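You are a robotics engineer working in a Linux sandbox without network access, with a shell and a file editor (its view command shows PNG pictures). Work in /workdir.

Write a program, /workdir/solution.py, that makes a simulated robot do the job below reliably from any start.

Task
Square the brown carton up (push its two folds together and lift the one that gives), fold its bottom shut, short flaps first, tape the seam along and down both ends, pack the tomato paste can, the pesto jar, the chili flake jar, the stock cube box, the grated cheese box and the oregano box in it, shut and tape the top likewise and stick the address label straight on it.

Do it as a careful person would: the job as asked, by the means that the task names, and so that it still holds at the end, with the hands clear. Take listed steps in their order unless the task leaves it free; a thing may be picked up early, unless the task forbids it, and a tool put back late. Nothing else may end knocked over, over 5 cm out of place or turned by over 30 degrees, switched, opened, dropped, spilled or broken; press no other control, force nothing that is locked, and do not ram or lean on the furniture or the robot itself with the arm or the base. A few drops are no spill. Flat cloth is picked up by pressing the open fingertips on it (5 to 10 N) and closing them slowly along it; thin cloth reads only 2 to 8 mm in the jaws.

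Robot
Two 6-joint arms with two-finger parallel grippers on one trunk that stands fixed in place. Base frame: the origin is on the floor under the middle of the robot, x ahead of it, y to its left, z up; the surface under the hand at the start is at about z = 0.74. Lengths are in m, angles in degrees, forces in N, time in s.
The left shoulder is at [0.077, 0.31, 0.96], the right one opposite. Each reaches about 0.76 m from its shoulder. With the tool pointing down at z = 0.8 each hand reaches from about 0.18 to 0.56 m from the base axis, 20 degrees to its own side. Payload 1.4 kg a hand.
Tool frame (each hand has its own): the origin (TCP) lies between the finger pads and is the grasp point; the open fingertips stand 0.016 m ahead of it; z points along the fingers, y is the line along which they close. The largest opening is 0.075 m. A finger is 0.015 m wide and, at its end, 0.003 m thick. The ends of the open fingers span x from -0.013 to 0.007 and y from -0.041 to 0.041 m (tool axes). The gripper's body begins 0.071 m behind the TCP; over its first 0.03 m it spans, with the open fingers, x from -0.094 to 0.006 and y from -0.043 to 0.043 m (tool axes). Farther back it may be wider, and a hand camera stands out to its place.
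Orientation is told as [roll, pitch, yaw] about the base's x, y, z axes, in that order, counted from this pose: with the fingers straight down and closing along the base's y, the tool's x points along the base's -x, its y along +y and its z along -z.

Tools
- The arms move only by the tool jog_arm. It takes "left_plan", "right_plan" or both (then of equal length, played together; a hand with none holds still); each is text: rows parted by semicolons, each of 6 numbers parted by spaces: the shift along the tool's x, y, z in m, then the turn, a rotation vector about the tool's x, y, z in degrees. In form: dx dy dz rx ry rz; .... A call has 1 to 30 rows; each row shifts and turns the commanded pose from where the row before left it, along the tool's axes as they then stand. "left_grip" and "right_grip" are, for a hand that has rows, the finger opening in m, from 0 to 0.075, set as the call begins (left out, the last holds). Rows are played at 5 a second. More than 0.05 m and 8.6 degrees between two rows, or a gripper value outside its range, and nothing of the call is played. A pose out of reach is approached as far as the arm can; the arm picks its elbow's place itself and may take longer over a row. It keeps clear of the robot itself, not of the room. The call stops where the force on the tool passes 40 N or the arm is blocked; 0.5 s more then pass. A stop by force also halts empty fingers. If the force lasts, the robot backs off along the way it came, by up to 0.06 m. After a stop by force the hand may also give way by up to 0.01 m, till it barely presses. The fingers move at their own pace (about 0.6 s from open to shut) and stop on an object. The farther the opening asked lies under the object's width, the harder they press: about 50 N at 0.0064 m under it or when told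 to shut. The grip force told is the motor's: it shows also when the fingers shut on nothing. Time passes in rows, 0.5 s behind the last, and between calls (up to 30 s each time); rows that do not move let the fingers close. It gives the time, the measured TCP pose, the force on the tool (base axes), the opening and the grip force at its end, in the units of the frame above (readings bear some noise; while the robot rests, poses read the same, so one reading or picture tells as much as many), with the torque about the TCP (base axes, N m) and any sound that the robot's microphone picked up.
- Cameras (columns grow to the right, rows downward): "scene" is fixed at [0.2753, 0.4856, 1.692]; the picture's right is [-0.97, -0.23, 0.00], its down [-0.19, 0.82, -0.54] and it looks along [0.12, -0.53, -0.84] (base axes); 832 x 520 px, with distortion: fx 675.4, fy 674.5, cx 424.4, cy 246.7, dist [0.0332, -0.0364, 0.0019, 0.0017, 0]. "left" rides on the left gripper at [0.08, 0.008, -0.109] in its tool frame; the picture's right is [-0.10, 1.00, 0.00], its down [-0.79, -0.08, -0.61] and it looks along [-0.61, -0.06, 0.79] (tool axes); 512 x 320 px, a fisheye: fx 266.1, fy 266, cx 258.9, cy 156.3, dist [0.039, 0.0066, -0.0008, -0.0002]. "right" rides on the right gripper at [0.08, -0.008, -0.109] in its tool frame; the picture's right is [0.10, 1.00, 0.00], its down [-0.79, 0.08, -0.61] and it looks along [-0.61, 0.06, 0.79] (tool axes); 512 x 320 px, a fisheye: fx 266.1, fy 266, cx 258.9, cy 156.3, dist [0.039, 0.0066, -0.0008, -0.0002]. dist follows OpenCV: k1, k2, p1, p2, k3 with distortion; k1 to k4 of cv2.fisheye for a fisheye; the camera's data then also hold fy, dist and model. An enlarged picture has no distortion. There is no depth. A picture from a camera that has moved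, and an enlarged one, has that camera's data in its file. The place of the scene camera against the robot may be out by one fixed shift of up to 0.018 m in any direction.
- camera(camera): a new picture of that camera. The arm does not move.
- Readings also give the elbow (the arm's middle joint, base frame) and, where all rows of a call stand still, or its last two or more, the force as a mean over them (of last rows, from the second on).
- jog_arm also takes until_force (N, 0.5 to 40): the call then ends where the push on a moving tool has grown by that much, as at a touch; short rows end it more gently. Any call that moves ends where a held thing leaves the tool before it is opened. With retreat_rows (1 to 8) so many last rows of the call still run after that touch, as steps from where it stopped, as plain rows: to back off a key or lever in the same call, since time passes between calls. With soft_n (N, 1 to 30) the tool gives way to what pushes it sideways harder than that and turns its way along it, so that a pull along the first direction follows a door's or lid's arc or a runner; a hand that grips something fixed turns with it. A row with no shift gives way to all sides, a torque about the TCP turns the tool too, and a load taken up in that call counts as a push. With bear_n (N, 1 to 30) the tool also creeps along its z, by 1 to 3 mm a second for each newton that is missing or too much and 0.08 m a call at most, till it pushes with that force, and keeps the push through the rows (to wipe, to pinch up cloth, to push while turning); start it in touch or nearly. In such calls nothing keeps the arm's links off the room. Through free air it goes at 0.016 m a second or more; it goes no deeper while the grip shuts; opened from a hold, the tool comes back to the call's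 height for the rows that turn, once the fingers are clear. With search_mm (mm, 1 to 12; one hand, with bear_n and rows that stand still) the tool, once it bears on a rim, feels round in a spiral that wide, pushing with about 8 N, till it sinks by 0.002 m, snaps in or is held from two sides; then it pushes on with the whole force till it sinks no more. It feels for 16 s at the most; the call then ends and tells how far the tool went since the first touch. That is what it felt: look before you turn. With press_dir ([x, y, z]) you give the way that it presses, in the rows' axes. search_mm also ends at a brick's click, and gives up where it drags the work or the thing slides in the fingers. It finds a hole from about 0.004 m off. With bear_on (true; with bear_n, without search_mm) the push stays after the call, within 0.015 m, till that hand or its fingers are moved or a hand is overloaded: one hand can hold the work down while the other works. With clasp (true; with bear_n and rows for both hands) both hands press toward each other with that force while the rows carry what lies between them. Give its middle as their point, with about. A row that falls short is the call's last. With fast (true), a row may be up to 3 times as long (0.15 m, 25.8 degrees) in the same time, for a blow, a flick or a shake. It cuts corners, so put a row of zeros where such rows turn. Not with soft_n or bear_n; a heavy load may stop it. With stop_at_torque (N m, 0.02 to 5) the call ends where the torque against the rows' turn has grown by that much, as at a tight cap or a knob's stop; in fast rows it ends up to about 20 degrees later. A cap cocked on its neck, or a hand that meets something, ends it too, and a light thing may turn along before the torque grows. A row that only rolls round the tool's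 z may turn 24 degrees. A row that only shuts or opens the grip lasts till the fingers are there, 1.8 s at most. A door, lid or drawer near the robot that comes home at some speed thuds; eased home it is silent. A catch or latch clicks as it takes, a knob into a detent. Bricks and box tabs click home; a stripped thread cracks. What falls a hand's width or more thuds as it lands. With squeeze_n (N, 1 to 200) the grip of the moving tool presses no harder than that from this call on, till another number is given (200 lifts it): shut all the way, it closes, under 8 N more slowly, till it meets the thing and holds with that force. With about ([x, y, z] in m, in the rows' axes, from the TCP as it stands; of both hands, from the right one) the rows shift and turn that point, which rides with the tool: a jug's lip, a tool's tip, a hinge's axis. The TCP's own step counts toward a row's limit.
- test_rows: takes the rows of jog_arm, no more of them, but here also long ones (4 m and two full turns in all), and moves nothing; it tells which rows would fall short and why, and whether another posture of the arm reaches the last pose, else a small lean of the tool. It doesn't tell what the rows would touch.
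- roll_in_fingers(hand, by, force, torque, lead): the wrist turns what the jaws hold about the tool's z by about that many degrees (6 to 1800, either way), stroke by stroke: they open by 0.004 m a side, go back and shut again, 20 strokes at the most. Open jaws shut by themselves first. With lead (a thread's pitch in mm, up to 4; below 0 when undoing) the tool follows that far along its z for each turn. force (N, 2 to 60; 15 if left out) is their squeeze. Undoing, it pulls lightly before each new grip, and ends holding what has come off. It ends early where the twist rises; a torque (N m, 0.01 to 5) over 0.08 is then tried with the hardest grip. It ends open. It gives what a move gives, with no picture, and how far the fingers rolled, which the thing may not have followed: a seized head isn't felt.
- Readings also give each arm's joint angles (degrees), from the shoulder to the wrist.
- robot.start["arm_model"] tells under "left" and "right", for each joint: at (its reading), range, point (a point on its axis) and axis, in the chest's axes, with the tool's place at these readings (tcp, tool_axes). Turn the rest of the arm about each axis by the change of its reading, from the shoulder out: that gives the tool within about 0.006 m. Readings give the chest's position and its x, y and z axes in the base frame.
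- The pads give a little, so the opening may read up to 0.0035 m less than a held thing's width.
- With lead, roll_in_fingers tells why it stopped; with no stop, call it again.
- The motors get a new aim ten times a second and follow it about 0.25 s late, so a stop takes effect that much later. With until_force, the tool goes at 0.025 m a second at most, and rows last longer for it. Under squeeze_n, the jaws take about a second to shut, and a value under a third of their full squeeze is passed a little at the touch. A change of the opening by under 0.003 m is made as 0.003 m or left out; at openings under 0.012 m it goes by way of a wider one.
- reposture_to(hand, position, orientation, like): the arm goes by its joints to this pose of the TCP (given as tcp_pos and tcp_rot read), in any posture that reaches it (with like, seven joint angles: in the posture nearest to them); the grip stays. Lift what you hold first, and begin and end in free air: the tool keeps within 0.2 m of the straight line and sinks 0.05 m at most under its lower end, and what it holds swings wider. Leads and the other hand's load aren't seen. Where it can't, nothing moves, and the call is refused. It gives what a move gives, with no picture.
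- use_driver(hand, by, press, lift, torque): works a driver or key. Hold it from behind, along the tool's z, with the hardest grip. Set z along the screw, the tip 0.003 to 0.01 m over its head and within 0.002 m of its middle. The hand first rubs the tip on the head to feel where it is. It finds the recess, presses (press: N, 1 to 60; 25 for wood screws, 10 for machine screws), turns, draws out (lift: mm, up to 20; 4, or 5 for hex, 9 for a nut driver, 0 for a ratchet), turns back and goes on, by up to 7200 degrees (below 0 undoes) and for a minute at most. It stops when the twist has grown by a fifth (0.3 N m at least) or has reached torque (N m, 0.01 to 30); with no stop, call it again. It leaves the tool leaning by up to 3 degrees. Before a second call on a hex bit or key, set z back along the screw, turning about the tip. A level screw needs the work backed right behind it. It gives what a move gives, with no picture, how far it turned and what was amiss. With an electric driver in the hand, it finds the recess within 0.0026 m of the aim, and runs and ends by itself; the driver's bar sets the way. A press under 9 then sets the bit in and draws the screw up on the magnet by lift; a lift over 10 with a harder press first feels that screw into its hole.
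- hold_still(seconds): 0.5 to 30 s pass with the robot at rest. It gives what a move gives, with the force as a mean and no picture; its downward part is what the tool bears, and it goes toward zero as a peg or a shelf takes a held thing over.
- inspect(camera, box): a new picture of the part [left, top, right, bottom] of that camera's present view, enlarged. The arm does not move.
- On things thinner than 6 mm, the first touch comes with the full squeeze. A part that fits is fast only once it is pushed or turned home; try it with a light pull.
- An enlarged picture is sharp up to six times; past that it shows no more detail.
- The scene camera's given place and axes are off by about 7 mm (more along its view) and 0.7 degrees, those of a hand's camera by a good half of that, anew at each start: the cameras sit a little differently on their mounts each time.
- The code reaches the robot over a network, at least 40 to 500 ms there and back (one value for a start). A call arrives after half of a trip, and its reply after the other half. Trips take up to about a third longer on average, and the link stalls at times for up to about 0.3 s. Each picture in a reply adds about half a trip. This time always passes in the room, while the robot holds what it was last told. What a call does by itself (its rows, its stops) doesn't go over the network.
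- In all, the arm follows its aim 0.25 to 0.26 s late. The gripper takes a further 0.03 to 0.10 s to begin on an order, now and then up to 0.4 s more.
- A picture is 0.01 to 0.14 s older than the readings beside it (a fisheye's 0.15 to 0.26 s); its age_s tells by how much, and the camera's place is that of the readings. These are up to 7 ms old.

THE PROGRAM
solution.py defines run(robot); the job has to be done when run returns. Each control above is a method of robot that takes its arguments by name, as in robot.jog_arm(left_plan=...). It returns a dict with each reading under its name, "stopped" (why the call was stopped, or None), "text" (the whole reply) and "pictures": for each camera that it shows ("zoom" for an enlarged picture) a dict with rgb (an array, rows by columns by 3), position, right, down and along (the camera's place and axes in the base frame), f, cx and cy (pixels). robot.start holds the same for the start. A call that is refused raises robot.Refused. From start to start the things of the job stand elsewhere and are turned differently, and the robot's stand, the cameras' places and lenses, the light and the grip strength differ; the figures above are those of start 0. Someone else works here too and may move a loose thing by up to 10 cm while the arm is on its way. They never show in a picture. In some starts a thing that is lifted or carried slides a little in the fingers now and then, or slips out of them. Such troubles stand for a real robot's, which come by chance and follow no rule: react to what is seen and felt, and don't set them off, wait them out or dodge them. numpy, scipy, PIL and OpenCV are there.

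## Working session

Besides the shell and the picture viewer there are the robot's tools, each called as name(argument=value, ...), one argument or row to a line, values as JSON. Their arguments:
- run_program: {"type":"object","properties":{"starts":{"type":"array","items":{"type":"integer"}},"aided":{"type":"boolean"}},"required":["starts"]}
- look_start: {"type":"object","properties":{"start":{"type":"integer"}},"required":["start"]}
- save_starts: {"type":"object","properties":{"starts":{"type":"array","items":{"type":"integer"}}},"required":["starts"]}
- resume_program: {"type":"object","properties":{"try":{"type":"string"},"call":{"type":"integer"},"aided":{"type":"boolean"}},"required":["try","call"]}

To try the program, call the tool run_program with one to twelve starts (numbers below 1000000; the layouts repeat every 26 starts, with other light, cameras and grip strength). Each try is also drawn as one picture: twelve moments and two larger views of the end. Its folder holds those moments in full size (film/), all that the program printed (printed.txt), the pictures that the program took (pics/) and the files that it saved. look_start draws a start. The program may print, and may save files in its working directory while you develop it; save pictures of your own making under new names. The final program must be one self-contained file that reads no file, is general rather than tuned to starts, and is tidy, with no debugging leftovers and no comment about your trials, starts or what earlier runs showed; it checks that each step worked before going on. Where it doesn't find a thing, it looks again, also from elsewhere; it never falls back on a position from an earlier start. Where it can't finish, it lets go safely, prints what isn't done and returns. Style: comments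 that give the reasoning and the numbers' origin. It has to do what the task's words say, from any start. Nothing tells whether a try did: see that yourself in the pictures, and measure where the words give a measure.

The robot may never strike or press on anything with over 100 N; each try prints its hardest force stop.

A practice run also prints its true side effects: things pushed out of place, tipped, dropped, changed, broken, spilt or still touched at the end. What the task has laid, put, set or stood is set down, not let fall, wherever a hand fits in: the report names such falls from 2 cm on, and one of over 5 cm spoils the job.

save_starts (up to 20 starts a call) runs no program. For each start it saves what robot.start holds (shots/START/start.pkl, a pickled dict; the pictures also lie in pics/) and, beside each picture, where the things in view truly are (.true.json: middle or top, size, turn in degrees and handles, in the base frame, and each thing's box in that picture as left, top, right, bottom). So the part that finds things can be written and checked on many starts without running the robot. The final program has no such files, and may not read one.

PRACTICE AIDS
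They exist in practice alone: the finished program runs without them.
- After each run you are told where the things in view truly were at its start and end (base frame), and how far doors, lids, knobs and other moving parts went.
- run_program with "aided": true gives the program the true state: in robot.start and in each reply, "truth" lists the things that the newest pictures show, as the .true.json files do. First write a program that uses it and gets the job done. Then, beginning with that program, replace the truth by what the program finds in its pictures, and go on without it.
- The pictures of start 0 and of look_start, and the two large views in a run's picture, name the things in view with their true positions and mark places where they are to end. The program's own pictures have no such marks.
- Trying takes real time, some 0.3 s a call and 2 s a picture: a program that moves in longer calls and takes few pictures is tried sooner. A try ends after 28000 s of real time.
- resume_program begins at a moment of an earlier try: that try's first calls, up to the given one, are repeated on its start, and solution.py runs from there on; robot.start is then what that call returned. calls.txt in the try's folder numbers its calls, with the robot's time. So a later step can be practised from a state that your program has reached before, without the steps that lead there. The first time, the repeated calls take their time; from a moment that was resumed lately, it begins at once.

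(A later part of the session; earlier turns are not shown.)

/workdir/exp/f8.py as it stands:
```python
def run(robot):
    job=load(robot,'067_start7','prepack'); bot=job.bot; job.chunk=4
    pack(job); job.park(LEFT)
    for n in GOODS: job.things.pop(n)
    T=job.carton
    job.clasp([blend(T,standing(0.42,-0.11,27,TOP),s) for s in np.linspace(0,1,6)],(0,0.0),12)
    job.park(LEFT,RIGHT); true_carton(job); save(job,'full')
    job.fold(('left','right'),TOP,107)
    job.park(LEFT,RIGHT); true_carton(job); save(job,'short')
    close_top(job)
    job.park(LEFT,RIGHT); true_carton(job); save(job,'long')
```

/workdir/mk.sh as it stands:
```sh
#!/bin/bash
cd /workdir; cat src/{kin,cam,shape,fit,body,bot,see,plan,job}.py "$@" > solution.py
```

```bash
cd /workdir && cat src/bot.py src/body.py exp/dev1.py
```

```text
class Trouble(Exception):
    """A step did not work out; the message says what was seen or felt."""


STIFFNESS = vec(400, 400, 400, 12, 12, 12)      # N m per rad, command against reading
FLEX = vec(0, 0.05, 0.03, 0.5, 0.5, 0.3)        # degrees per N m, reading against the true joint
GIVE = np.degrees(1 / STIFFNESS) + FLEX
# What calibration may find: six joint offsets (degrees), then shift (m) and turn (degrees) of the
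# shoulder and of the camera on the hand.  Means and spreads come from pictures of known things.
ERROR_MEAN = vec(0, 0, 0, 0, 0, 0, 0.006, 0.002, -0.003, 0, -0.9, 0, 0, 0, 0, 0, 0, 0)
ERROR_SPREAD = vec(0.8, 0.8, 0.8, 2, 2, 2, 0.003, 0.003, 0.002, 0.4, 0.4, 0.1, 0.004, 0.004, 0.004, 0.4, 0.4, 0.4)
NO_FORCE = np.zeros(3)


def small_pose(x):
    return pose(x[:3], from_rotvec(x[3:6]))


def read_pose(reply, hand):
    return pose(reply[hand + '_tcp_pos'], rpy_to_axes(reply[hand + '_tcp_rot']))


class Key:
    """A true tool pose, with the force the tool is to exert there at the point `at` (tool frame)."""

    def __init__(self, T, force=NO_FORCE, at=TIP):
        self.T, self.force, self.at = T, np.asarray(force, float), np.asarray(at, float)

    def towards(self, other, s):
        """The way to another key, on which the point `at` goes straight."""
        R = blend(self.T, other.T, s)[:3, :3]
        point = (1 - s) * apply(self.T, other.at) + s * apply(other.T, other.at)
        return Key(pose(point - R @ other.at, R), self.force + s * (other.force - self.force), other.at)


class Arm:
    """Turns motor readings into true poses and wished poses into motor commands."""

    def __init__(self, hand, start):
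        self.hand, self.error = hand, ERROR_MEAN.copy()
        self.mount = inv(read_pose(start, hand)) @ View(start['pictures'][hand]).T
        self.q = self.aim = inverse(hand, read_pose(start, hand))
        self.gap = self.grip = OPEN
        self.load, self.weight = None, None     # what it holds: balls, and (newtons, place), tool frame
        self.goal = Key(self.tool())

    def shoulder(self, error):
        at = vec(0.06, 0.3 * SIDE[self.hand], 0.92)
        return pose(at) @ small_pose(error[6:12]) @ pose(-at)

    def bent(self):
        """The readings plus what the links yield to their weight and to the load the motors hold."""
        return self.q + FLEX * (weight_torques(self.hand, self.q) + STIFFNESS * np.radians(self.q - self.aim))

    def tool(self, q=None, error=None):
        error = self.error if error is None else error
        return self.shoulder(error) @ forward(self.hand, (self.bent() if q is None else q) + error[:6])

    def camera(self, q=None, error=None):
        error = self.error if error is None else error
        return self.tool(q, error) @ self.mount @ small_pose(error[12:])

    def command(self, key):
        """Motor angles for a key: the soft joints are aimed beyond it by what the forces bend them."""
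        q = inverse(self.hand, inv(self.shoulder(self.error)) @ key.T)
        torque = jacobian(self.hand, q, apply(key.T, key.at))[:3].T @ key.force
        if self.weight:
            torque += self.weight[0] * jacobian(self.hand, q, apply(key.T, self.weight[1]))[2]
        return q - self.error[:6] - FLEX * weight_torques(self.hand, q) + GIVE * torque

    def margin(self, key):
        return joint_margin(self.command(key if isinstance(key, Key) else Key(key)))

    def miss(self, key=None):
        """Where the tool's point is, counted from where the key wants it."""
        key = key or self.goal
        return apply(self.tool(), key.at) - apply(key.T, key.at)

    def balls(self, T=None, gap=None):
        return arm_balls(self.hand, self.goal.T if T is None else T, self.gap if gap is None else gap, self.load)


class Bot:
    """Both arms: moves given as true poses, and pictures with their true cameras."""

    def __init__(self, robot):
        self.robot, self.reply = robot, robot.start
        self.arms = {h: Arm(h, robot.start) for h in HANDS}
        self.scene_error = np.zeros(6)

    def call(self, name, **arguments):
        reply = getattr(self.robot, name)(**arguments)
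        if 'left_tcp_pos' in reply:
            self.reply = reply
            for hand, arm in self.arms.items():
                arm.q, arm.gap = inverse(hand, read_pose(reply, hand)), reply[hand + '_finger_gap']
        return reply

    def picture(self, camera, reply=None):
        view = View((reply or self.call('camera', camera=camera))['pictures'][camera])
        view.hand = camera if camera in HANDS else None
        if view.hand:
            view.q = self.arms[camera].bent()
            view.T = self.arms[camera].camera()
        else:
            view.told = view.T
            view.T = view.told @ small_pose(self.scene_error)
        view.hide(np.vstack([arm.balls(arm.tool()) for arm in self.arms.values()]))
        return view

    def play(self, aims, grips=None, **options):
        """Send motor angles, one set a row; returns why the arms stopped, or None."""
        for hand, grip in (grips or {}).items():
            self.arms[hand].grip = grip
            options[hand + '_grip'] = grip
        for first in range(0, max(map(len, aims.values())), 30):
            for hand, rows in aims.items():
                poses = [forward(hand, q) for q in [self.arms[hand].aim] + rows[first:first + 30]]
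                steps = [inv(a) @ b for a, b in zip(poses, poses[1:])]
                options[hand + '_plan'] = ';'.join('%.6f %.6f %.6f %.4f %.4f %.4f' % (*D[:3, 3], *rotvec(D[:3, :3]))
                                                   for D in steps)
            stopped = self.call('jog_arm', **options)['stopped']
            for hand, rows in aims.items():
                arm = self.arms[hand]
                arm.aim = arm.q if stopped else rows[first:first + 30][-1]
                if stopped:
                    arm.goal = Key(arm.tool())
            if stopped:
                return stopped
        return None

    def follow(self, aims, grips=None, step=0.045, turn=8.0, rest=0, **options):
        """Go through motor angles by the joints, in as many rows as step (m) and turn (degrees) ask."""
        count = max(map(len, aims.values()))
        ways = {h: [self.arms[h].aim] + q + [q[-1]] * (count - len(q)) for h, q in aims.items()}
        rows = {h: [] for h in ways}
        for i in range(count):
            n = 1
            while True:
                parts = {h: np.linspace(w[i], w[i + 1], n + 1) for h, w in ways.items()}
                worst = max(stride(forward(h, a), forward(h, b), step, turn)
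                            for h, p in parts.items() for a, b in zip(p, p[1:]))
                if worst <= 1:
                    break
                n = max(n + 1, int(n * worst))
            for h in rows:
                rows[h] += list(parts[h][1:])
        return self.play({h: r + r[-1:] * rest for h, r in rows.items()}, grips, **options)

    def move(self, paths, grips=None, step=0.02, turn=6.0, rest=0, **options):
        """Go straight from key to key, both hands in step; raises Trouble if they are stopped."""
        count = max(map(len, paths.values()))
        keys = {h: [self.arms[h].goal] + [k if isinstance(k, Key) else Key(k) for k in p + p[-1:] * (count - len(p))]
                for h, p in paths.items()}
        aims = {h: [] for h in keys}
        for i in range(count):
            n = math.ceil(max(max(stride(k[i].T, k[i + 1].T, step, turn),
                                  np.linalg.norm(k[i + 1].force - k[i].force) / 4, 1) for k in keys.values()) - 1e-6)
            for h, k in keys.items():
                for j in range(n):
                    key = k[i].towards(k[i + 1], (j + 1) / n)
                    if self.arms[h].margin(key) < 0.2:
                        raise Trouble('the %s hand cannot reach %s' % (h, np.round(key.T[:3, 3], 2)))
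                    aims[h].append(self.arms[h].command(key))
        for h, k in keys.items():
            self.arms[h].goal = k[-1]
        stopped = self.follow(aims, grips, rest=rest, **options)
        if stopped:
            raise Trouble(stopped)

    def steer(self, paths, limit=0.025, report=None):
        """Go key by key, and aim each beyond its place by what the ones before were missed.

        A newton more than reckoned bends a wrist by up to 5 mm at the fingertip; this takes it out again.
        """
        trims = {h: np.zeros(3) for h in paths}
        for keys in zip(*paths.values()):
            self.move({h: [Key(shifted(k.T, trims[h]), k.force, k.at)] for h, k in zip(paths, keys)})
            for hand, key in zip(paths, keys):
                trim = trims[hand] - 0.8 * self.arms[hand].miss(key)
                trims[hand] = trim * min(1.0, limit / (np.linalg.norm(trim) + 1e-9))
            if report:
                report([mm(self.arms[h].miss(k)) for h, k in zip(paths, keys)])

    def travel(self, goals, obstacles, grips=None, room=0.025, rest=0):
        """Go by the joints to far poses, round the obstacles and the other arm."""
        ways = {h: self.route(h, T, obstacles, room, (grips or {}).get(h)) for h, T in goals.items()}
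        if len(goals) == 2 and not (all(ways.values()) and self.pass_each_other(ways)):
            for hand in sorted(goals, key=lambda h: ways[h] is None):
                self.travel({hand: goals[hand]}, obstacles, grips and {h: grips[h] for h in grips if h == hand}, room, rest)
            return
        for hand, way in ways.items():
            if way is None:
                raise Trouble('no free way for the %s hand to %s' % (hand, np.round(goals[hand][:3, 3], 2)))
        for hand, T in goals.items():
            self.arms[hand].goal = Key(T)
        stopped = self.follow({h: [self.arms[h].command(Key(T)) for T in w[1:]] for h, w in ways.items()}, grips, rest=rest)
        if stopped:
            raise Trouble(stopped)

    def pass_each_other(self, ways):
        count = max(map(len, ways.values()))
        padded = {h: w + w[-1:] * (count - len(w)) for h, w in ways.items()}
        for i in range(count - 1):
            legs = [[self.arms[h].balls(T) for T in joint_leg(h, w[i], w[i + 1], 12)] for h, w in padded.items()]
            if min(apart(a, b) for a, b in zip(*legs)) < 0.02:
                return False
        return True

    def route(self, hand, goal, obstacles, room, grip=None):
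        """Poses to pass through, or None.  Near its ends a way may be as tight as those ends are."""
        arm, other = self.arms[hand], self.arms[OTHER[hand]].balls()
        start, gap = arm.goal.T, max(arm.gap, grip or 0)
        if arm.margin(goal) < 0.5:
            return None

        def free(T):
            balls = arm.balls(T, gap)
            return min(clearance(balls, obstacles), apart(balls, other))

        ends = [(T[:3, 3], free(T)) for T in (start, goal)]

        def open_leg(A, B):
            return all(free(T) >= min([room] + [c - 0.002 + 0.15 * np.linalg.norm(T[:3, 3] - p) for p, c in ends])
                       for T in joint_leg(hand, A, B))

        rng = np.random.default_rng(0)
        trees = [[start]], [[goal]]
        for attempt in range(700):
            near, far = trees[attempt % 2], trees[1 - attempt % 2]
            if attempt:
                way = near[rng.integers(len(near))] if attempt > 120 else near[0]
                T = way[-1]
                shift = rng.normal(size=3) * 0.05 + rng.uniform(0, 0.12) * Z - rng.uniform(0, 0.06) * T[:3, 2]
                T = pose(T[:3, 3] + shift, from_rotvec(rng.normal(size=3) * 10 - rng.uniform(0, 20) * Y) @ T[:3, :3])
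                if len(way) > 3 or arm.margin(T) < 3 or free(T) < room or not open_leg(way[-1], T):
                    continue
                near.append(way + [T])
            here = inverse(hand, near[-1][-1])
            for way in sorted(far, key=lambda w: len(w) * 30 + np.abs(inverse(hand, w[-1]) - here).max())[:5]:
                if open_leg(near[-1][-1], way[-1]):
                    return (near[-1] + way[::-1])[::1 - 2 * (attempt % 2)]
        return None

    def wait(self, seconds):
        self.call('hold_still', seconds=seconds)


def stride(A, B, step, turn):
    """How many rows of that size lie between two poses."""
    D = inv(A) @ B
    return max(np.linalg.norm(D[:3, 3]) / step, np.linalg.norm(rotvec(D[:3, :3])) / turn)


def joint_leg(hand, A, B, count=None):
    qa, qb = inverse(hand, A), inverse(hand, B)
    count = count or int(max(np.abs(qb - qa) / vec(2.5, 2.5, 2.5, 4, 4, 8))) + 2
    return [forward(hand, q) for q in np.linspace(qa, qb, count)]


OPEN = 0.075
TIP = vec(0.001, 0, 0.016)          # middle of the fingertips' end edge, tool frame


def finger_balls():
    """One finger as small balls (x, y outward from its pad, z, radius), measured on enlarged pictures."""
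    balls = []
    for z in (0.0145, 0.008, 0.0, -0.008, -0.016, -0.024, -0.032, -0.04, -0.048):
        rear = np.interp(-z, (-0.016, 0.015, 0.03, 0.042), (-0.005, -0.04, -0.06, -0.095))
        thick = np.interp(-z, (-0.016, 0.045), (0.003, 0.024))
        for x in np.linspace(0.007, rear, int((0.007 - rear) / 0.009) + 2):
            radius = thick * np.interp(x, (rear, 0.007), (0.6, 1)) / 2
            balls.append((np.clip(x, rear + radius, 0.007 - radius), radius, z, radius))
    return np.array(balls)


FINGER = finger_balls()
# Rail plate, motor, the camera's stalk and the camera (tool frame).
PALM = np.array([(x, y, -0.067, 0.013) for x in np.linspace(-0.083, -0.005, 6) for y in np.linspace(-0.03, 0.03, 5)]
                + [(-0.044, 0, z, 0.032) for z in np.arange(-0.1, -0.17, -0.015)]
                + [(x, 0, -0.125, 0.007) for x in np.arange(-0.005, 0.07, 0.01)]
                + [(0.08, 0, -0.115, 0.019)])
# Link number, place in the zero posture (y from the arm's plane) and radius; last the wrist motor's flat end.
LINKS = np.array([(1, 0.08, 0, 1.05, 0.05), (1, 0.08, 0, 1.14, 0.05), (2, 0.08, 0, 1.224, 0.055), (2, 0.14, 0, 1.28, 0.045),
                  (2, 0.2, 0, 1.284, 0.042), (2, 0.26, 0, 1.284, 0.042), (3, 0.325, 0, 1.284, 0.048), (3, 0.36, 0, 1.32, 0.035),
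                  (4, 0.399, 0, 1.284, 0.036), (3, 0.399, 0, 1.325, 0.032), (3, 0.399, 0, 1.345, 0.032)]
                 + [(3, *(rot(Z, a) @ vec(0.021, 0, 0) + (0.399, 0, 1.365)), 0.012) for a in range(0, 360, 45)])


def hand_balls(gap):
    fingers = [FINGER * [1, s, 1, 1] + [0, s * gap / 2, 0, 0] for s in (-1, 1)]
    return np.vstack(fingers + [PALM])


def arm_balls(hand, T, gap, load=None):
    """The arm with its tool at T as balls in the base frame; load is what it holds, in the tool frame."""
    frames = np.array(link_frames(hand, inverse(hand, T))[0])[LINKS[:, 0].astype(int)]
    places = np.einsum('nij,nj->ni', frames[:, :3, :3], LINKS[:, 1:4] + 0.3 * SIDE[hand] * Y) + frames[:, :3, 3]
    links = np.column_stack([places, LINKS[:, 4]])
    riding = hand_balls(gap) if load is None else np.vstack([hand_balls(gap), load])
    return np.vstack([links, carried(riding, T)])


def box(centre, size, yaw=0.0):
    return pose(centre, rot(Z, yaw)), np.asarray(size, float) / 2


def gaps(balls, solids):
    """Distance of each ball (columns) from each solid (rows); negative where they overlap.

    A solid is (pose, half sizes): a box, or with no second size a cylinder about its z.
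    """
    frames, half = np.array([T for T, _ in solids]), np.array([h for _, h in solids])
    d = np.abs((balls[None, :, :3] - frames[:, None, :3, 3]) @ frames[:, :3, :3])
    turned_ones = half[:, 1] == 0
    d[turned_ones, :, 0] = np.hypot(d[turned_ones, :, 0], d[turned_ones, :, 1])
    d[turned_ones, :, 1] = -1
    d -= half[:, None]
    return np.linalg.norm(np.maximum(d, 0), axis=2) + np.minimum(d.max(2), 0) - balls[:, 3]


def distances(balls, solids):
    return gaps(balls, solids).min(0)


def clearance(balls, solids):
    return gaps(balls, solids).min()


def skin(solid):
    """A solid's upright sides as balls without size."""
    T, half = solid
    ring = np.array([rot(Z, a)[:2, 0] for a in range(0, 360, 15)])
    ring = ring * half[0] if half[1] == 0 else ring / np.abs(ring).max(1, keepdims=True) * half[:2]
    return np.array([(*apply(T, (*p, z)), 0.0) for p in ring for z in (-half[2], 0, half[2])])


def carried(balls, T):
    return np.column_stack([apply(T, balls[:, :3]), balls[:, 3]])


def apart(a, b):
    """Least distance between two sets of balls."""
    return (cdist(a[:, :3], b[:, :3]) - a[:, 3:] - b[:, 3]).min()


# ---------------- dev helpers ----------------
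import pickle, builtins, time, copy, re
np.set_printoptions(precision=3,suppress=True,linewidth=170)
def print(*a,**k):
    with open('out.txt','a') as f: builtins.print(*a,file=f,**k)
def mm(v,k=1000): return ','.join('%d'%round(x*k) for x in v)
_call=Bot.call
def _logged(self,name,**k):
    r=_call(self,name,**k); self.n=getattr(self,'n',0)+1
    if not hasattr(self,'truth'): self.truth={t['name']:t for t in self.robot.start.get('truth',[])}
    self.now={t['name']:t for t in r.get('truth',[])}; self.truth.update(self.now)
    for a in r:
        if 'reach' in a or 'short' in a or 'sound' in a or 'heard' in a: print('   !',self.n,a,r[a])
    return r
Bot.call=_logged
def told(self):
    T=self.bot.now; s='%d t%.0f '%(self.bot.n,self.bot.reply['t'])
    if 'brown carton' in T: c=T['brown carton']; s+=f"C{mm(c['centre'])} y{c['yaw']:g} t{c['tilt']} "
    for n,t in sorted(T.items()):
        if 'now' in t and (abs(t['now'])>0.5 or 'wall' in n): s+=''.join(w[0] for w in n.split()[2:])+'=%g '%t['now']
    for h,a in self.arms.items(): s+='| %s d=%s '%(h[0],mm(apply(a.tool(),a.goal.at)-apply(a.goal.T,a.goal.at)))
    return re.sub(r" [blr]w=[0-9.]*","",s)+' sh%.0f'%wall_now(self)
Job.told=told; Job.chunk=4
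def wall_now(self):
    T=self.bot.now
    for n in ('left wall','right wall'):
        if 'brown carton '+n in T: return T['brown carton '+n]['now']
    return 180-T['brown carton back wall']['now'] if 'brown carton back wall' in T else self.shear
Job.wall_now=wall_now
def true_things(job):
    for n,t in job.bot.truth.items():
        if 'size' in t and 'centre' in t and 'carton' not in n and 'label' != n[-5:]:
            job.things[n]=box(t['centre'],t['size'],t['yaw'])
    gx=job.things['goods board'][0][0,3]
    job.things['stand']=(pose([gx+0.24,0,TABLE],rot(Y,25))@pose([0.05,-0.1,0.15]),vec(0.05,0.4,0.2))
def true_carton(job,picture=True,quiet=False):
    if picture: job.bot.call('camera',camera='scene')
    T=job.bot.now; job.shear=wall_now(job); names=[]
    for w in WALLS:
        names.append('brown carton'+('' if w=='front' else ' %s wall'%w))
        for e,n in ((-1,'bottom'),(1,'top')):
            names.append('brown carton %s %s flap'%(w,n))
            if names[-1] in T: job.flaps[w,e]=T[names[-1]]['now']
    def res(x):
        P=carton_panels(job.carton@small_pose(x*[1,1,1,100,100,100]),job.shear,job.flaps)
        return np.concatenate([p[0][:3,3]-T[n]['centre'] for n,p in zip(names,P) if n in T]+[x*1e-3])
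    s=least_squares(res,np.zeros(6)); old=job.carton; job.carton=job.carton@small_pose(s.x*[1,1,1,100,100,100])
    if not quiet: print('true carton',mm(job.carton[:3,3]),'phi %.1f'%heading(job.carton),'moved',mm(job.carton[:3,3]-old[:3,3]),rotvec(job.carton[:3,:3]@old[:3,:3].T).round(1),'res %.4f'%np.abs(s.fun).max(),job.told())
def save(job,name):
    r=job.bot.robot; rep=job.bot.reply; job.bot.robot=None; job.bot.reply={k:v for k,v in rep.items() if k!='pictures'}
    d=dict(job.__dict__); b=dict(d.pop('bot').__dict__); d.pop('arms')
    b['arms']={h:{**a.__dict__,'goal':a.goal.__dict__} for h,a in b['arms'].items()}
    pickle.dump((d,b),open('ck_%s.pkl'%name,'wb')); job.bot.robot=r; job.bot.reply=rep; print('== saved',name,'call',job.bot.n)
def load(robot,run,name):
    d,b=pickle.load(open(f'/workdir/runs/{run}/ck_{name}.pkl','rb'))
    job=Job.__new__(Job); job.__dict__.update(d); job.bot=Bot.__new__(Bot); job.bot.__dict__.update(b); job.bot.robot=robot
    for h,a in b['arms'].items():
        A=Arm.__new__(Arm); A.__dict__.update(a); A.goal=Key(**a['goal']); job.bot.arms[h]=A
    job.arms=job.bot.arms
    return job
def zoom(job,target,size=0.15,cam='scene'):
    V=job.bot.picture(cam); c=V.project(np.asarray(target)); w=V.f[0]*size/np.linalg.norm(V.T[:3,3]-target)
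    w=min(w,V.w/2-1,V.h/2/0.63-1); c=np.clip(c,[w,w*0.63],[V.w-w,V.h-w*0.63])
    return job.bot.call('inspect',camera=cam,box=[int(c[0]-w),int(c[1]-w*0.63),int(c[0]+w),int(c[1]+w*0.63)])
def spy(job,pic=False):
    keep=(job.carton,job.shear,dict(job.flaps)); true_carton(job,pic,True); P=job.panels()
    print(job.told(),'rot',mm(rotvec(job.carton[:3,:3]@keep[0][:3,:3].T),1))
    job.carton,job.shear,job.flaps=keep
def exerted(arm,at=None):
    at=arm.goal.at if at is None else at
    J=jacobian(arm.hand,arm.q,apply(forward(arm.hand,arm.q),at))[:3]; w=vec(.1,.1,.1,1,1,1)
    tau=STIFFNESS*np.radians(arm.aim-arm.q)
    if arm.weight: tau=tau-arm.weight[0]*jacobian(arm.hand,arm.q,apply(forward(arm.hand,arm.q),arm.weight[1]))[2]
    return np.linalg.lstsq(J.T*w[:,None],tau*w,rcond=None)[0]
def why(arm,keys,touches,obstacles):
    hand=hand_balls(0.0); away=np.linalg.norm(hand[:,:3]-TIP,axis=1)
    for key,t in list(zip(keys,touches))[::max(1,len(keys)//4)]:
        b=arm.balls(key.T,0.0); sp=distances(b[len(LINKS):][:len(hand)],t.boxes)[away>0.012]/np.minimum(away[away>0.012],0.1)
        print('  q',inverse(arm.hand,key.T).round(0),'cmd margin %.0f spare %.2f'%(arm.margin(key),sp.min()),'obst',mm([clearance(b,[o]) for o in obstacles]),'links %.3f'%clearance(b[:len(LINKS)],t.boxes))
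def pushing(arm):
    k=arm.goal; J=jacobian(arm.hand,arm.q,apply(forward(arm.hand,arm.q),k.at))[:3]
    return 'ff %.1f F=%s'%(np.linalg.norm(k.force),mm(exerted(arm),1))
```

```bash
cd /workdir && cat exp/g0.py; sed -n '/^def run/,$p' runs/059_start7/solution.py | tail -40; echo ------; sed -n '/^def run/,$p' runs/062_start7/solution.py | tail -60; cat exp/f9.py; cat src/shape.py
```

```text
ROLLER=vec(0.189,0.030,-0.006); RR=0.014
GUN=np.array([(x,0,-0.006,0.017) for x in np.arange(-0.095,0.02,0.015)]
    +[(0.085+0.032*math.cos(a),-0.025+0.032*math.sin(a),-0.006+z,0.026) for a in np.radians(range(0,360,36)) for z in (-0.008,0.008)]
    +[(x,y,-0.006+z,r) for x,y,r in ((0.189,0.03,0.014),(0.165,0.02,0.014),(0.18,0.0,0.012)) for z in (-0.018,0,0.018)])
def fold_short(job,end,hold,top=141):
    bot=job.bot; keys={}
    angles=np.linspace(job.flaps.get(('left',end),0),top,12)
    for h in HANDS:
        wall='left' if (job.carton[1,0]>0)==(h==LEFT) else 'right'
        t=[job.flap_touch(wall,end,a,0.06,0,3.5 if i else 0) for i,a in enumerate(angles)]
        u=job.carton[:3,0]*np.sign(job.carton[1,0])
        wallbox=box(job.carton[:3,3]-SIDE[h]*0.3*u+0.2*Z,(1,0.58,0.8),heading(job.carton))
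        keys[h],m=fingertip_keys(job.arms[h],t,job.around()+[wallbox],(0,0.3,0.6)); print(h,m,keys[h][0].T[:3,2],keys[h][-1].T[:3,2])
    job.travel({h:eased(keys[h][0],-0.02*unit(keys[h][1].force)).T for h in HANDS},{h:0 for h in HANDS})
    bot.move(keys); bot.wait(hold); bot.call('camera',camera='scene'); print(job.told())
    back=[i for i,a in enumerate(angles) if a>70][::-1]
    bot.move({h:[eased(keys[h][i]) for i in back]+[eased(keys[h][back[-1]],0.03*Z)] for h in HANDS})
    job.flaps['left',end]=job.flaps['right',end]=85
def fold_long(job,end,gap=0.04,force=5,s0=0.03):
    bot=job.bot; u=job.carton[:3,0]*np.sign(job.carton[1,0]); ahead=np.cross(u,Z)
    far='back' if job.carton[:3,1]@ahead>0 else 'front'; near='front' if far=='back' else 'back'
    angles=[0,10,20,30,38,45,52,60,70,80,90]; lead=[0,10,20,32,45,58,72,84,90,90,90]
    def along(wall,s): return s*np.sign(job.flap_touch(wall,end,0,0.06,1).point@u-job.flap_touch(wall,end,0,0.06,0).point@u)
    t=[job.flap_touch(far,end,a,0.085-gap/2,along(far,s0+0.02),force*min(1,a/40)) for a in angles]
    best=None
    for pitch in range(25,85,5):
      for twist in (0,15,30,45):
        ks=[]
        for a,tt in zip(angles,t):
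            s=max(0,1-a/60)
            R=rot(Z,-twist*s)@axes(-Z*math.cos(math.radians(pitch))-u*math.sin(math.radians(pitch)),y=ahead)
            ks.append(key_at(tt.point,R,vec(0.001,gap/2*np.sign(R[:,1]@ahead),0.016),tt.force))
        m=min(min(job.arms[LEFT].margin(k)/12 for k in ks),2)-abs(pitch-35)/100-twist/200
        if best is None or m>best[0]: best=(m,pitch,twist,ks)
    print('far',best[:3]); kl=best[3]
    tr=[job.flap_touch(near,end,a,0.055,along(near,s0-0.02),force*1.15*min(1,a/40)) for a in lead]
    kr,m=fingertip_keys(job.arms[RIGHT],tr,job.around(),(0,0.3,0.6),avoid=job.arms[LEFT].balls(kl[-1].T,gap)); print('near',m,kr[0].T[:3,2],kr[-1].T[:3,2])
    job.travel({RIGHT:eased(kr[0],-0.015*tr[0].push).T,LEFT:eased(kl[0],-0.012*t[0].push+0.03*Z).T},{LEFT:gap,RIGHT:0})
    print('apart',mm([apart(job.arms[LEFT].balls(a.T,gap),job.arms[RIGHT].balls(b.T)) for a,b in zip(kl,kr)]))
    bot.move({LEFT:[eased(kl[0],-0.012*t[0].push)]})
    for i in range(0,11,4):
        bot.move({RIGHT:kr[i:i+4],LEFT:kl[i:i+4]}); bot.call('camera',camera='scene'); print(job.told())
    k=kl[-1]; k=Key(k.T,-14*Z,vec(0.001,0,0.016)); bot.move({LEFT:[k]})
    bot.move({RIGHT:[eased(kr[-1]),eased(kr[-1],0.04*Z-0.02*u)]}); bot.call('camera',camera='scene'); print(job.told())
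    job.flaps[near,end]=job.flaps[far,end]=90
def hold_down(job,end,s=0.0,gap=0.06,force=16,pitch=35):
    bot=job.bot; u=job.carton[:3,0]*np.sign(job.carton[1,0]); ahead=np.cross(u,Z)
    top=job.carton[:3,3]+0.053*Z+s*u
    R=axes(-Z*math.cos(math.radians(pitch))-u*math.sin(math.radians(pitch)),y=ahead); at=vec(0.007,0,0.016)
    job.travel({LEFT:key_at(top+0.065*Z,R,at).T},{LEFT:gap})
    bot.move({LEFT:[key_at(top+0.04*Z,R,at),key_at(top+0.02*Z,R,at,-force*0.5*Z),key_at(top,R,at,-force*Z)]},step=0.01)
    job.flaps['front',end]=job.flaps['back',end]=90
def gun_key(job,s,h,alpha,force=NO_FORCE,side=0.0):
    u=job.carton[:3,0]*np.sign(job.carton[1,0]); a=math.radians(alpha); ahead=np.cross(u,Z)
    R=axes(ahead,x=-(u*math.cos(a)+Z*math.sin(a)))@job.grasp[:3,:3]
    return key_at(job.carton[:3,3]+s*u+h*Z+side*ahead,R,apply(inv(job.grasp),ROLLER),force)
def take_gun(job,centre,t):
    bot=job.bot; arm=job.arms[RIGHT]; D=job.grasp=pose([0,0,0],rot(Y,-t))
    G=pose(vec(*centre)+vec(0.019,-0.049,-0.006),rot(Z,-90)@DOWN)@D
    job.things.pop('red tape gun',None)
    job.travel({RIGHT:shifted(G,-0.08*G[:3,2])},{RIGHT:0.06})
    bot.move({RIGHT:[G]},step=0.015); bot.move({RIGHT:[G]},{RIGHT:0.0},rest=5); print('gap',arm.gap,bot.reply['right_finger_force'])
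    arm.load,arm.weight=np.column_stack([apply(inv(D),GUN[:,:3]),GUN[:,3]]),(4.5,apply(inv(D),vec(0.07,-0.015,-0.006)))
    bot.move({RIGHT:[shifted(G,0.03*Z),shifted(G,0.12*Z+0.04*Y)]},step=0.01); job.gun_home=G
def extra(job):
    for n,t in job.bot.now.items():
        if 'tape' in n: print('    ',{k:v for k,v in t.items() if k!='box'})
def look_from(job,hand,target,direction,dist,extra_obst=()):
    arm=job.arms[hand]; best=None; d=unit(direction); rng=np.random.default_rng(0); other=job.arms[OTHER[hand]].balls()
    for i in range(1500):
        dd=unit(d+rng.normal(size=3)*0.3); p=target+dd*dist*rng.uniform(0.8,1.3)
        C=pose(p,axes(-dd,x=rng.normal(size=3))@rot(X,-12)); T=C@inv(arm.mount)
        m=arm.margin(T)
        if m<8: continue
        b=arm.balls(T)
        if clearance(b,job.around()+job.panels())<0.02 or apart(b,other)<0.06: continue
        if best is None or dd@d>best[0]: best=(dd@d,T)
    job.travel({hand:best[1]},rest=2)
def gunrep(job,tag=''):
    arm=job.arms[RIGHT]; u=job.carton[:3,0]*np.sign(job.carton[1,0]); ahead=np.cross(u,Z); F=exerted(arm); c=job.bot.now.get('brown carton')
    x=(arm.tool()@inv(job.grasp))[:3,0]
    print(job.bot.n,tag,'at',mm([(apply(arm.tool(),arm.goal.at)-job.carton[:3,3])@d for d in (u,ahead,Z)]),'F %.1f %.1f %.1f'%(F@u,F@ahead,F[2]),'a%.0f lean%.0f yaw%.0f'%(math.degrees(math.atan2(-x[2],-x@u)),*[math.degrees((arm.tool()@inv(job.grasp))[:3,2]@d) for d in (Z,u)]),c and mm(c['centre']),c and c['yaw'])
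def roll(job,keys,normal,trim=None,gain=0.6):
    arm=job.arms[RIGHT]; trim=np.zeros(3) if trim is None else trim
    for k in keys:
        job.bot.move({RIGHT:[Key(shifted(k.T,trim),k.force,k.at)]},step=0.006); gunrep(job)
        m=arm.miss(k); trim=trim-gain*(m-normal*(m@normal)); trim*=min(1,0.035/(np.linalg.norm(trim)+1e-9))
    return trim
def put_gun(job):
    bot=job.bot; arm=job.arms[RIGHT]; G=job.gun_home
    job.travel({RIGHT:shifted(G,0.12*Z+0.04*Y)})
    bot.move({RIGHT:[shifted(G,0.03*Z),shifted(G,0.008*Z)]},step=0.01)
    arm.weight=None; bot.move({RIGHT:[G]},step=0.004); bot.move({RIGHT:[G]},{RIGHT:0.06},rest=4); arm.load=None
    bot.move({RIGHT:[shifted(G,-0.08*G[:3,2])]}); extra(job)
    job.things['gun']=box((0.402,-0.629,0.778),(0.307,0.125,0.058),90)
def run(robot):
    job=load(robot,'058_start7','gun'); bot=job.bot; arm=job.arms[RIGHT]
    u=job.carton[:3,0]*np.sign(job.carton[1,0]); ahead=np.cross(u,Z)
    W=HALF[0]+RR; H=0.053+RR
    def rep(m): print(job.told(),pushing(arm),'at',mm([(apply(arm.tool(),arm.goal.at)-job.carton[:3,3])@d for d in (u,ahead,Z)]))
    bot.move({RIGHT:[gun_key(job,-W,0.005,100),gun_key(job,-W,0.005,100,6*u)]},step=0.005,rest=3); rep(0)
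    ks=[gun_key(job,-W,h,100,5*u+3*Z) for h in (0.02,0.035,0.05)]+[gun_key(job,-W+0.004,H-0.003,100,3*u+2*Z),gun_key(job,-W+0.014,H+0.001,100,3*u+1*Z),gun_key(job,-0.11,H,100,4*u-3*Z),gun_key(job,-0.095,H,95,4*u-8*Z),gun_key(job,-0.08,H,90,4*u-10*Z)]
    bot.steer({RIGHT:ks},report=rep)
    save(job,'on')
    k=job.arms[LEFT].goal
    bot.move({LEFT:[eased(k),eased(k,0.05*Z+0.03*u)]}); bot.call('camera',camera='scene'); rep(0)
    look_from(job,LEFT,job.carton[:3,3]+0.05*Z-0.05*u,u+0.8*Z,0.3); zoom(job,job.carton[:3,3]+0.05*Z-0.08*u,0.12,LEFT); extra(job)
    job.park(LEFT);  zoom(job,job.carton[:3,3]+0.05*Z,0.2)
    bot.steer({RIGHT:[gun_key(job,s,H,np.interp(s,(-0.08,0.11),(90,35)),4*u-10*Z) for s in np.linspace(-0.06,0.1,7)]},report=rep)
    zoom(job,job.carton[:3,3]+0.05*Z,0.2); extra(job)
    save(job,'end')
------
def run(robot):
    job=load(robot,'059_start7','end'); bot=job.bot; arm=job.arms[RIGHT]; L=job.arms[LEFT]
    u=job.carton[:3,0]*np.sign(job.carton[1,0]); ahead=np.cross(u,Z)
    W=HALF[0]+RR; H=0.053+RR; gunrep(job); A=15
    roll(job,[gun_key(job,0.104,H,25,2*u-7*Z),gun_key(job,0.108,H,A,2*u-4*Z)],Z)
    roll(job,[gun_key(job,s,h,A,f) for s,h,f in ((0.115,H,0*u),(0.13,H+0.002,0*u),(W+0.005,H-0.003,0*u),(W+0.008,0.045,0*Z),(W+0.006,0.04,0*Z))],0*Z)
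    av=np.vstack([arm.balls(gun_key(job,W,h,A).T) for h in (0.045,0)])
    keys,m=fingertip_keys(L,[Touch(job.carton[:3,3]+0.053*Z+0.02*u,-Z,-12*Z,job.panels())],job.around(),avoid=av); k=keys[0]; print(m,k.T[:3,2])
    job.travel({LEFT:eased(k,0.02*Z).T},{LEFT:0}); bot.move({LEFT:[eased(k,-0.003*Z),k]},step=0.008); print(job.told()); save(job,'wall')
    roll(job,[gun_key(job,W,0.04,A,-f*u) for f in (0,1,2,3,4,5,6)],u)
    roll(job,[gun_key(job,W,h,A,-6*u-1*Z) for h in np.arange(0.032,-0.03,-0.008)],u)
    zoom(job,job.carton[:3,3]+0.1*u,0.15); extra(job); 
    roll(job,[gun_key(job,W,-0.024,A,-2*u)],u)
    bot.move({LEFT:[eased(k),eased(k,0.02*Z)]}); job.park(LEFT);save(job,'down')
    roll(job,[gun_key(job,W,-0.024,a,-1*u) for a in (20,25,30,34,38,42,46,50)],u)
    roll(job,[gun_key(job,W+0.02,-0.024,50),gun_key(job,W+0.04,-0.024,50)],0*Z)
    job.travel({RIGHT:gun_key(job,-0.25,0.1,70).T})
    zoom(job,job.carton[:3,3]+0.1*u,0.2); extra(job); save(job,'cut')
def run(robot):
    job=load(robot,'071_start7','short'); bot=job.bot; job.chunk=4
    close_top(job)
    job.park(LEFT,RIGHT); true_carton(job); save(job,'long')


# The carton, between its creases: length, width, height, flap length, board thickness.
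LENGTH, WIDTH, HEIGHT, FLAP, BOARD = 0.24, 0.17, 0.101, 0.085, 0.0035
TABLE = 0.74
WALLS = ('front', 'left', 'back', 'right')


def carton_panels(T, shear=90.0, flaps=None):
    """The twelve panels as (pose, half sizes).

    T is the middle of the squared carton: x along it to the left wall, y from the front wall to the
    back wall, z from the bottom to the top.  flaps maps (wall, -1 bottom or +1 top) to degrees folded in.
    """
    a = math.radians(shear)
    lean = WIDTH * vec(-math.cos(a), math.sin(a), 0)
    left, right = vec(LENGTH, -WIDTH, 0) / 2, vec(-LENGTH, -WIDTH, 0) / 2
    panels = []
    for wall, p, q in zip(WALLS, (right, left, left + lean, right + lean), (left, left + lean, right + lean, right)):
        span = np.linalg.norm(q - p)
        along = (q - p) / span
        inward = np.cross(Z, along)
        middle = (p + q) / 2 - inward * BOARD / 2
        half_height = HEIGHT / 2 - (BOARD if wall in ('left', 'right') else 0)
        panels.append((T @ pose(middle, np.column_stack([along, inward, Z])), vec(span / 2, BOARD / 2, half_height)))
        for end in (-1, 1):
            b = math.radians((flaps or {}).get((wall, end), 0.0))
            out = end * Z * math.cos(b) + inward * math.sin(b)
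            frame = pose(middle + end * half_height * Z + out * FLAP / 2,
                         np.column_stack([along, np.cross(out, along), out]))
            panels.append((T @ frame, vec(span / 2 - 0.003, BOARD / 2, FLAP / 2)))
    return panels


def lying(x, y, phi):
    """Pose of the carton on its front wall (middle at x, y), its bottom towards the robot."""
    return pose([x, y, TABLE + BOARD + WIDTH / 2], rot(Z, phi) @ np.column_stack([Y, Z, X]))


def ray_hits(origin, rays, boxes):
    """Distance along each ray to the first box (infinite where it meets none)."""
    nearest = np.full(len(rays), np.inf)
    for T, half in boxes:
        o = (origin - T[:3, 3]) @ T[:3, :3]
        d = rays @ T[:3, :3]
        d = np.where(np.abs(d) < 1e-9, 1e-9, d)
        t0, t1 = (-half - o) / d, (half - o) / d
        enter, leave = np.minimum(t0, t1).max(1), np.maximum(t0, t1).min(1)
        nearest = np.where((enter < leave) & (enter > 0), np.minimum(nearest, enter), nearest)
    return nearest


def outline(view, camera, boxes, spacing=0.008):
    """Points of the boxes' outline in a view: box numbers, places in those boxes, pixels, outward normals."""
    owner, local, step = [], [], []
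    for i, (_, half) in enumerate(boxes):
        for k in range(3):
            count = int(2 * half[k] / spacing)
            for s1, s2 in ((1, 1), (1, -1), (-1, 1), (-1, -1)) if count else ():
                p = np.tile(half * np.roll([0, s1, s2], k), (count, 1))
                p[:, k] = half[k] * ((np.arange(count) + 0.5) * 2 / count - 1)
                owner += [i] * count
                local.append(p)
                step.append(np.tile(np.eye(3)[k] * 1e-3, (count, 1)))
    owner, local, step = np.array(owner), np.vstack(local), np.vstack(step)
    world = placed(boxes, owner, local)
    pixels = view.project(world, camera)
    tangent = view.project(placed(boxes, owner, local + step), camera) - pixels
    keep = view.visible(pixels) & (np.linalg.norm(tangent, axis=1) > 0.1)
    owner, local, pixels, tangent = owner[keep], local[keep], pixels[keep], tangent[keep]
    normals = unit(tangent[:, ::-1] * [1, -1])

    def covered(offset):
        return np.isfinite(ray_hits(camera[:3, 3], view.rays(pixels + offset * normals, camera), boxes))

    # Slots a few pixels wide show nothing of the background, so the outside must be clear for some way.
    ahead, behind = covered(0.15), covered(-0.15)
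    keep = (ahead != behind) & ~np.where(ahead, covered(-5), covered(5))
    normals = np.where(ahead[:, None], -normals, normals)
    return owner[keep], local[keep], pixels[keep], normals[keep]


def placed(boxes, owner, local):
    frames = np.array([T for T, _ in boxes])[owner]
    return np.einsum('nij,nj->ni', frames[:, :3, :3], local) + frames[:, :3, 3]
```

```bash
cd /workdir && ./mk.sh exp/dev1.py exp/g0.py exp/g1.py exp/f8.py && wc -l solution.py && python3 -c "import ast;ast.parse(open('solution.py').read())" && cat show.sh last.sh
```

```text
1640 solution.py
#!/bin/bash
R=$(/workdir/last.sh ${1:-1}); echo $R; cut -c1-${2:-220} $R/out.txt; tail -4 $R/printed.txt
#!/bin/bash
ls -d /workdir/runs/* | sort -t/ -k4 -n | tail -${1:-1} | head -1
```

resume_program(
  try="067_start7",
  call=247,
  aided=true,
)

```text
start 7: the program crashed; ended at 832 s after 205 calls; force stops 1, the hardest at 49 N; side effects: parcel front top is still touched; parcel back top is still touched; picture: runs/072_start7/film.png
truly, at the start (base frame, m): brown carton middle [0.451, -0.115, 0.742], turned -85.0 degrees; tomato paste can middle [0.545, 0.136, 0.78], turned 83.0 degrees; brown carton inside top [0.407, -0.119, 0.828], turned -85.0 degrees; pesto jar middle [0.447, 0.14, 0.782], turned 88.0 degrees; chili flake jar middle [0.349, 0.143, 0.784], turned 93.0 degrees; stock cube box middle [0.548, 0.236, 0.764], turned 87.0 degrees; grated cheese box middle [0.45, 0.24, 0.778], turned 92.0 degrees; oregano box middle [0.352, 0.243, 0.774], turned 86.0 degrees; address label middle [0.608, -0.493, 0.815], turned -89.0 degrees; brown carton front bottom flap middle [0.357, -0.123, 0.742], turned to 0.0 degrees (shut 90.0, open 0.0); brown carton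 left bottom flap middle [0.358, -0.088, 0.749], turned to 0.0 degrees (shut 90.0, open 0.0); brown carton back bottom flap middle [0.373, -0.293, 0.752], turned to 0.0 degrees (shut 90.0, open 0.0); brown carton left wall middle [0.448, -0.08, 0.749], turned to 2.0 degrees (shut 90.0, open 0.0); brown carton back wall middle [0.467, -0.284, 0.752], turned to 178.0 degrees (shut 90.0, open 0.0); brown carton left top flap middle [0.537, -0.072, 0.749], turned to 0.0 degrees (shut 90.0, open 0.0); brown carton front top flap middle [0.544, -0.106, 0.742], turned to 0.0 degrees (shut 90.0, open 0.0)
truly, at the end (base frame, m): brown carton middle [0.524, -0.034, 0.794], turned -54.0 degrees; tomato paste can middle [0.442, -0.007, 0.779], turned -90.0 degrees; brown carton inside top [0.454, -0.086, 0.75], turned -54.0 degrees; pesto jar middle [0.402, -0.067, 0.781], turned 7.0 degrees; chili flake jar middle [0.438, -0.111, 0.78], turned 35.0 degrees; stock cube box middle [0.519, -0.125, 0.765], turned 137.0 degrees; grated cheese box middle [0.477, -0.165, 0.779], turned 119.0 degrees; oregano box middle [0.474, -0.069, 0.77], turned -54.0 degrees; address label middle [0.608, -0.493, 0.815], turned -89.0 degrees; brown carton back top flap middle [0.386, -0.138, 0.888], turned to 0.8 degrees (shut 90.0, open 0.0); brown carton left top flap middle [0.409, -0.022, 0.84], turned to 89.1 degrees (shut 90.0, open 0.0); brown carton left wall middle [0.383, 0.011, 0.792], turned to 88.5 degrees (shut 90.0, open 0.0); brown carton front top flap middle [0.49, -0.057, 0.859], turned to 70.8 degrees (shut 90.0, open 0.0); brown carton back wall middle [0.386, -0.14, 0.794], turned to 91.5 degrees (shut 90.0, open 0.0); brown carton left bottom flap middle [0.41, -0.023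, 0.746], turned to 89.7 degrees (shut 90.0, open 0.0); brown carton right top flap middle [0.5, -0.151, 0.843], turned to 88.1 degrees (shut 90.0, open 0.0)
truly, parts that move: brown carton front bottom flap turns from 90 (shut) to 0 (open) degrees: 0 at the start, 0 to 90.1 on the way, 90 at the end; brown carton left bottom flap turns from 90 (shut) to 0 (open) degrees: 0 at the start, 0 to 89.9 on the way, 89.7 at the end; brown carton back bottom flap turns from 90 (shut) to 0 (open) degrees: 0 at the start, 0 to 90 on the way, 90 at the end; brown carton left wall turns from 90 (shut) to 0 (open) degrees: 2 at the start, 2 to 88.5 on the way, 88.5 at the end; brown carton back wall turns from 90 (shut) to 0 (open) degrees: 178 at the start, 91.5 to 178 on the way, 91.5 at the end; brown carton left top flap turns from 90 (shut) to 0 (open) degrees: 0 at the start, 0 to 106.6 on the way, 89.1 at the end; brown carton front top flap turns from 90 (shut) to 0 (open) degrees: 0 at the start, -0.1 to 70.8 on the way, 70.8 at the end; brown carton right top flap turns from 90 (shut) to 0 (open) degrees: -0 at the start, -0 to 107.4 on the way, 88.1 at the end
Traceback (most recent call last):
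  File "solution.py", line 1639, in run
    close_top(job)
    ~~~~~~~~~^^^^^
  File "solution.py", line 1625, in close_top
    bot.steer({RIGHT: keys, LEFT: [Key(k.T, -0.6 * t.force * [1, 1, 0], k.at) for t in touches]}, report=lambda m: print(m, end=''))
    ~~~~~~~~~^^^^^^^^^^^^^^^^^^^^^^^^^^^^^^^^^^^^^^^^^^^^^^^^^^^^^^^^^^^^^^^^^^^^^^^^^^^^^^^^^^^^^^^^^^^^^^^^^^^^^^^^^^^^^^^^^^^^^^^
  File "solution.py", line 685, in steer
    self.move({h: [Key(shifted(k.T, trims[h]), k.force, k.at)] for h, k in zip(paths, keys)})
    ~~~~~~~~~^^^^^^^^^^^^^^^^^^^^^^^^^^^^^^^^^^^^^^^^^^^^^^^^^^^^^^^^^^^^^^^^^^^^^^^^^^^^^^^^
  File "solution.py", line 676, in move
    raise Trouble(stopped)
<run_path>.Trouble: stopped in row 1 (right hand): the force on the tool passed its limit at 49 N (the readings are from after the stop); the commanded pose is now the measured one
```

```bash
cd /workdir && ./show.sh 1 260 | tail -32; ls runs/072_start7/film runs/072_start7/pics | tail -20
```

```text
pick cost 0.09 az -177 margin 43
['-1,1,3']['0,0,0']gap 0.0404 of 0.0420 16.6
down [(26, 56), (27, 51), (27, 49), (27, 43), (26, 37), (25, 32), (23, 27), (19, 13), (17, 12), (17, 11), (30, 10)]
up [(30, 7), (27, 9), (19, 20), (22, 25), (24, 29), (25, 34), (26, 40), (27, 47), (27, 55), (27, 65), (26, 78)]
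['0,1,4']['0,0,1']['0,1,0']['-1,0,1']['1,1,-2']gap 0.0404
true carton 364,-57,793 phi -14.1 moved 0,0,0 [-0.2 -0.6  0.1] res 0.0007 399 t731 C448,-78,793 y-104 t90 btf=0.8 ftf=0.7 | l d=1,1,1 | r d=0,0,-2  sh88
    chili flake jar in carton -14,28,-15 foot 0.743 yaw 89 tilt 0 fresh True
    wanted -15,26,-11
left merit 1.530326874995604 [ 0.009 -0.674 -0.738] [ 0.287 -0.61  -0.739] [ 0.007 -0.003  0.016]
right merit 1.4255588687347385 [ 0.215  0.659 -0.721] [ 0.068  0.689 -0.721] [0.007 0.003 0.016]
felt {'left': np.float64(-0.005431023780788433), 'right': np.float64(-0.0013800053363014133)}
406 t750 C493,-77,793 y-76 t90 bbf=89.9 lbf=89.8 rbf=89.8 | l d=7,2,5 | r d=-8,-1,-2  sh88
407 t751 C501,-77,793 y-69 t90 bbf=89.9 lbf=89.8 rbf=89.8 | l d=8,3,4 | r d=-7,-2,-2  sh88
true carton 420,-109,793 phi 21.7 moved 0,1,0 [ 0.  -0.1 -5.3] res 0.0006 410 t756 C501,-77,793 y-68 t90 btf=0.8 | l d=3,0,3 | r d=2,0,-1  sh88
== saved full call 410
left merit 1.4688295670302087 [ 0.239 -0.771 -0.591] [ 0.239 -0.771 -0.591]
right merit 1.302464674156853 [ 0.065  0.765 -0.641] [ 0.065  0.765 -0.641]
['0,1,2', '2,-1,-3']['0,0,1', '0,0,-1']['0,-1,3', '-2,0,0']['-1,0,-2', '1,0,0']['0,1,0', '0,0,0']['0,0,-1', '0,-1,0']['0,1,0', '0,0,0']['0,0,0', '0,0,0']['0,0,1', '0,1,0']['0,-1,1', '0,1,0']['0,-1,0', '0,1,1']['-2,2,-1', '0,0,-1']['-1,2,-2', '1,-2,-2']['1,-2,2
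true carton 421,-109,792 phi 21.7 moved 0,0,-1 [-0.2  0.2 -0. ] res 0.0008 429 t797 C501,-77,792 y-68 t90 rtf=64 | l d=4,1,3 | r d=2,1,-3  sh88
== saved short call 429
pinch (45, -1) 0.7214556594711016 [-0.263  0.655 -0.708]
gap 0.0026
438 t809 C501,-77,792 y-68 t90 bbf=90 lbf=89.7 ltf=91.9 | l d=1,1,3 | r d=1,-5,-7  sh88 rot 0,0,0
440 t812 C501,-76,793 y-68 t90 bbf=90 ftf=46.4 lbf=89.7 ltf=92.3 | l d=0,0,5 | r d=1,-5,-7  sh88 rot 0,0,0
442 t815 C501,-76,793 y-68 t90 fbf=90 ftf=46.5 lbf=89.7 ltf=89.2 rtf=87.4 | l d=0,0,4 | r d=1,0,-5  sh88 rot 0,0,0
444 t817 C501,-78,793 y-69 t90 btf=-4.2 fbf=90 ftf=69.5 lbf=89.7 ltf=89.2 | l d=0,-1,4 | r d=2,0,-4  sh88 rot 0,0,-1
merit 1.6199699265840173 [ 0.433  0.703 -0.564] [ 0.128  0.582 -0.803]
['-5,-1,-10', '0,-1,4']['-10,-3,-8', '1,0,5']['-9,-2,-5', '4,8,6']['-10,-5,-5', '4,12,7']['-14,-10,-9', '4,12,7']['-19,-10,-5', '5,14,7']
    ~~~~~~~~~^^^^^^^^^^^^^^^^^^^^^^^^^^^^^^^^^^^^^^^^^^^^^^^^^^^^^^^^^^^^^^^^^^^^^^^^^^^^^^^^
  File "solution.py", line 676, in move
    raise Trouble(stopped)
<run_path>.Trouble: stopped in row 1 (right hand): the force on the tool passed its limit at 49 N (the readings are from after the stop); the commanded pose is now the measured one
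443_scene.json
443_scene.png
458_left.json
458_left.png
459_scene.json
459_scene.png
460_scene.json
460_scene.png
471_scene.json
471_scene.png
491_scene.json
491_scene.png
500_scene.json
500_scene.png
502_scene.json
502_scene.png
504_scene.json
504_scene.png
506_scene.json
506_scene.png
```

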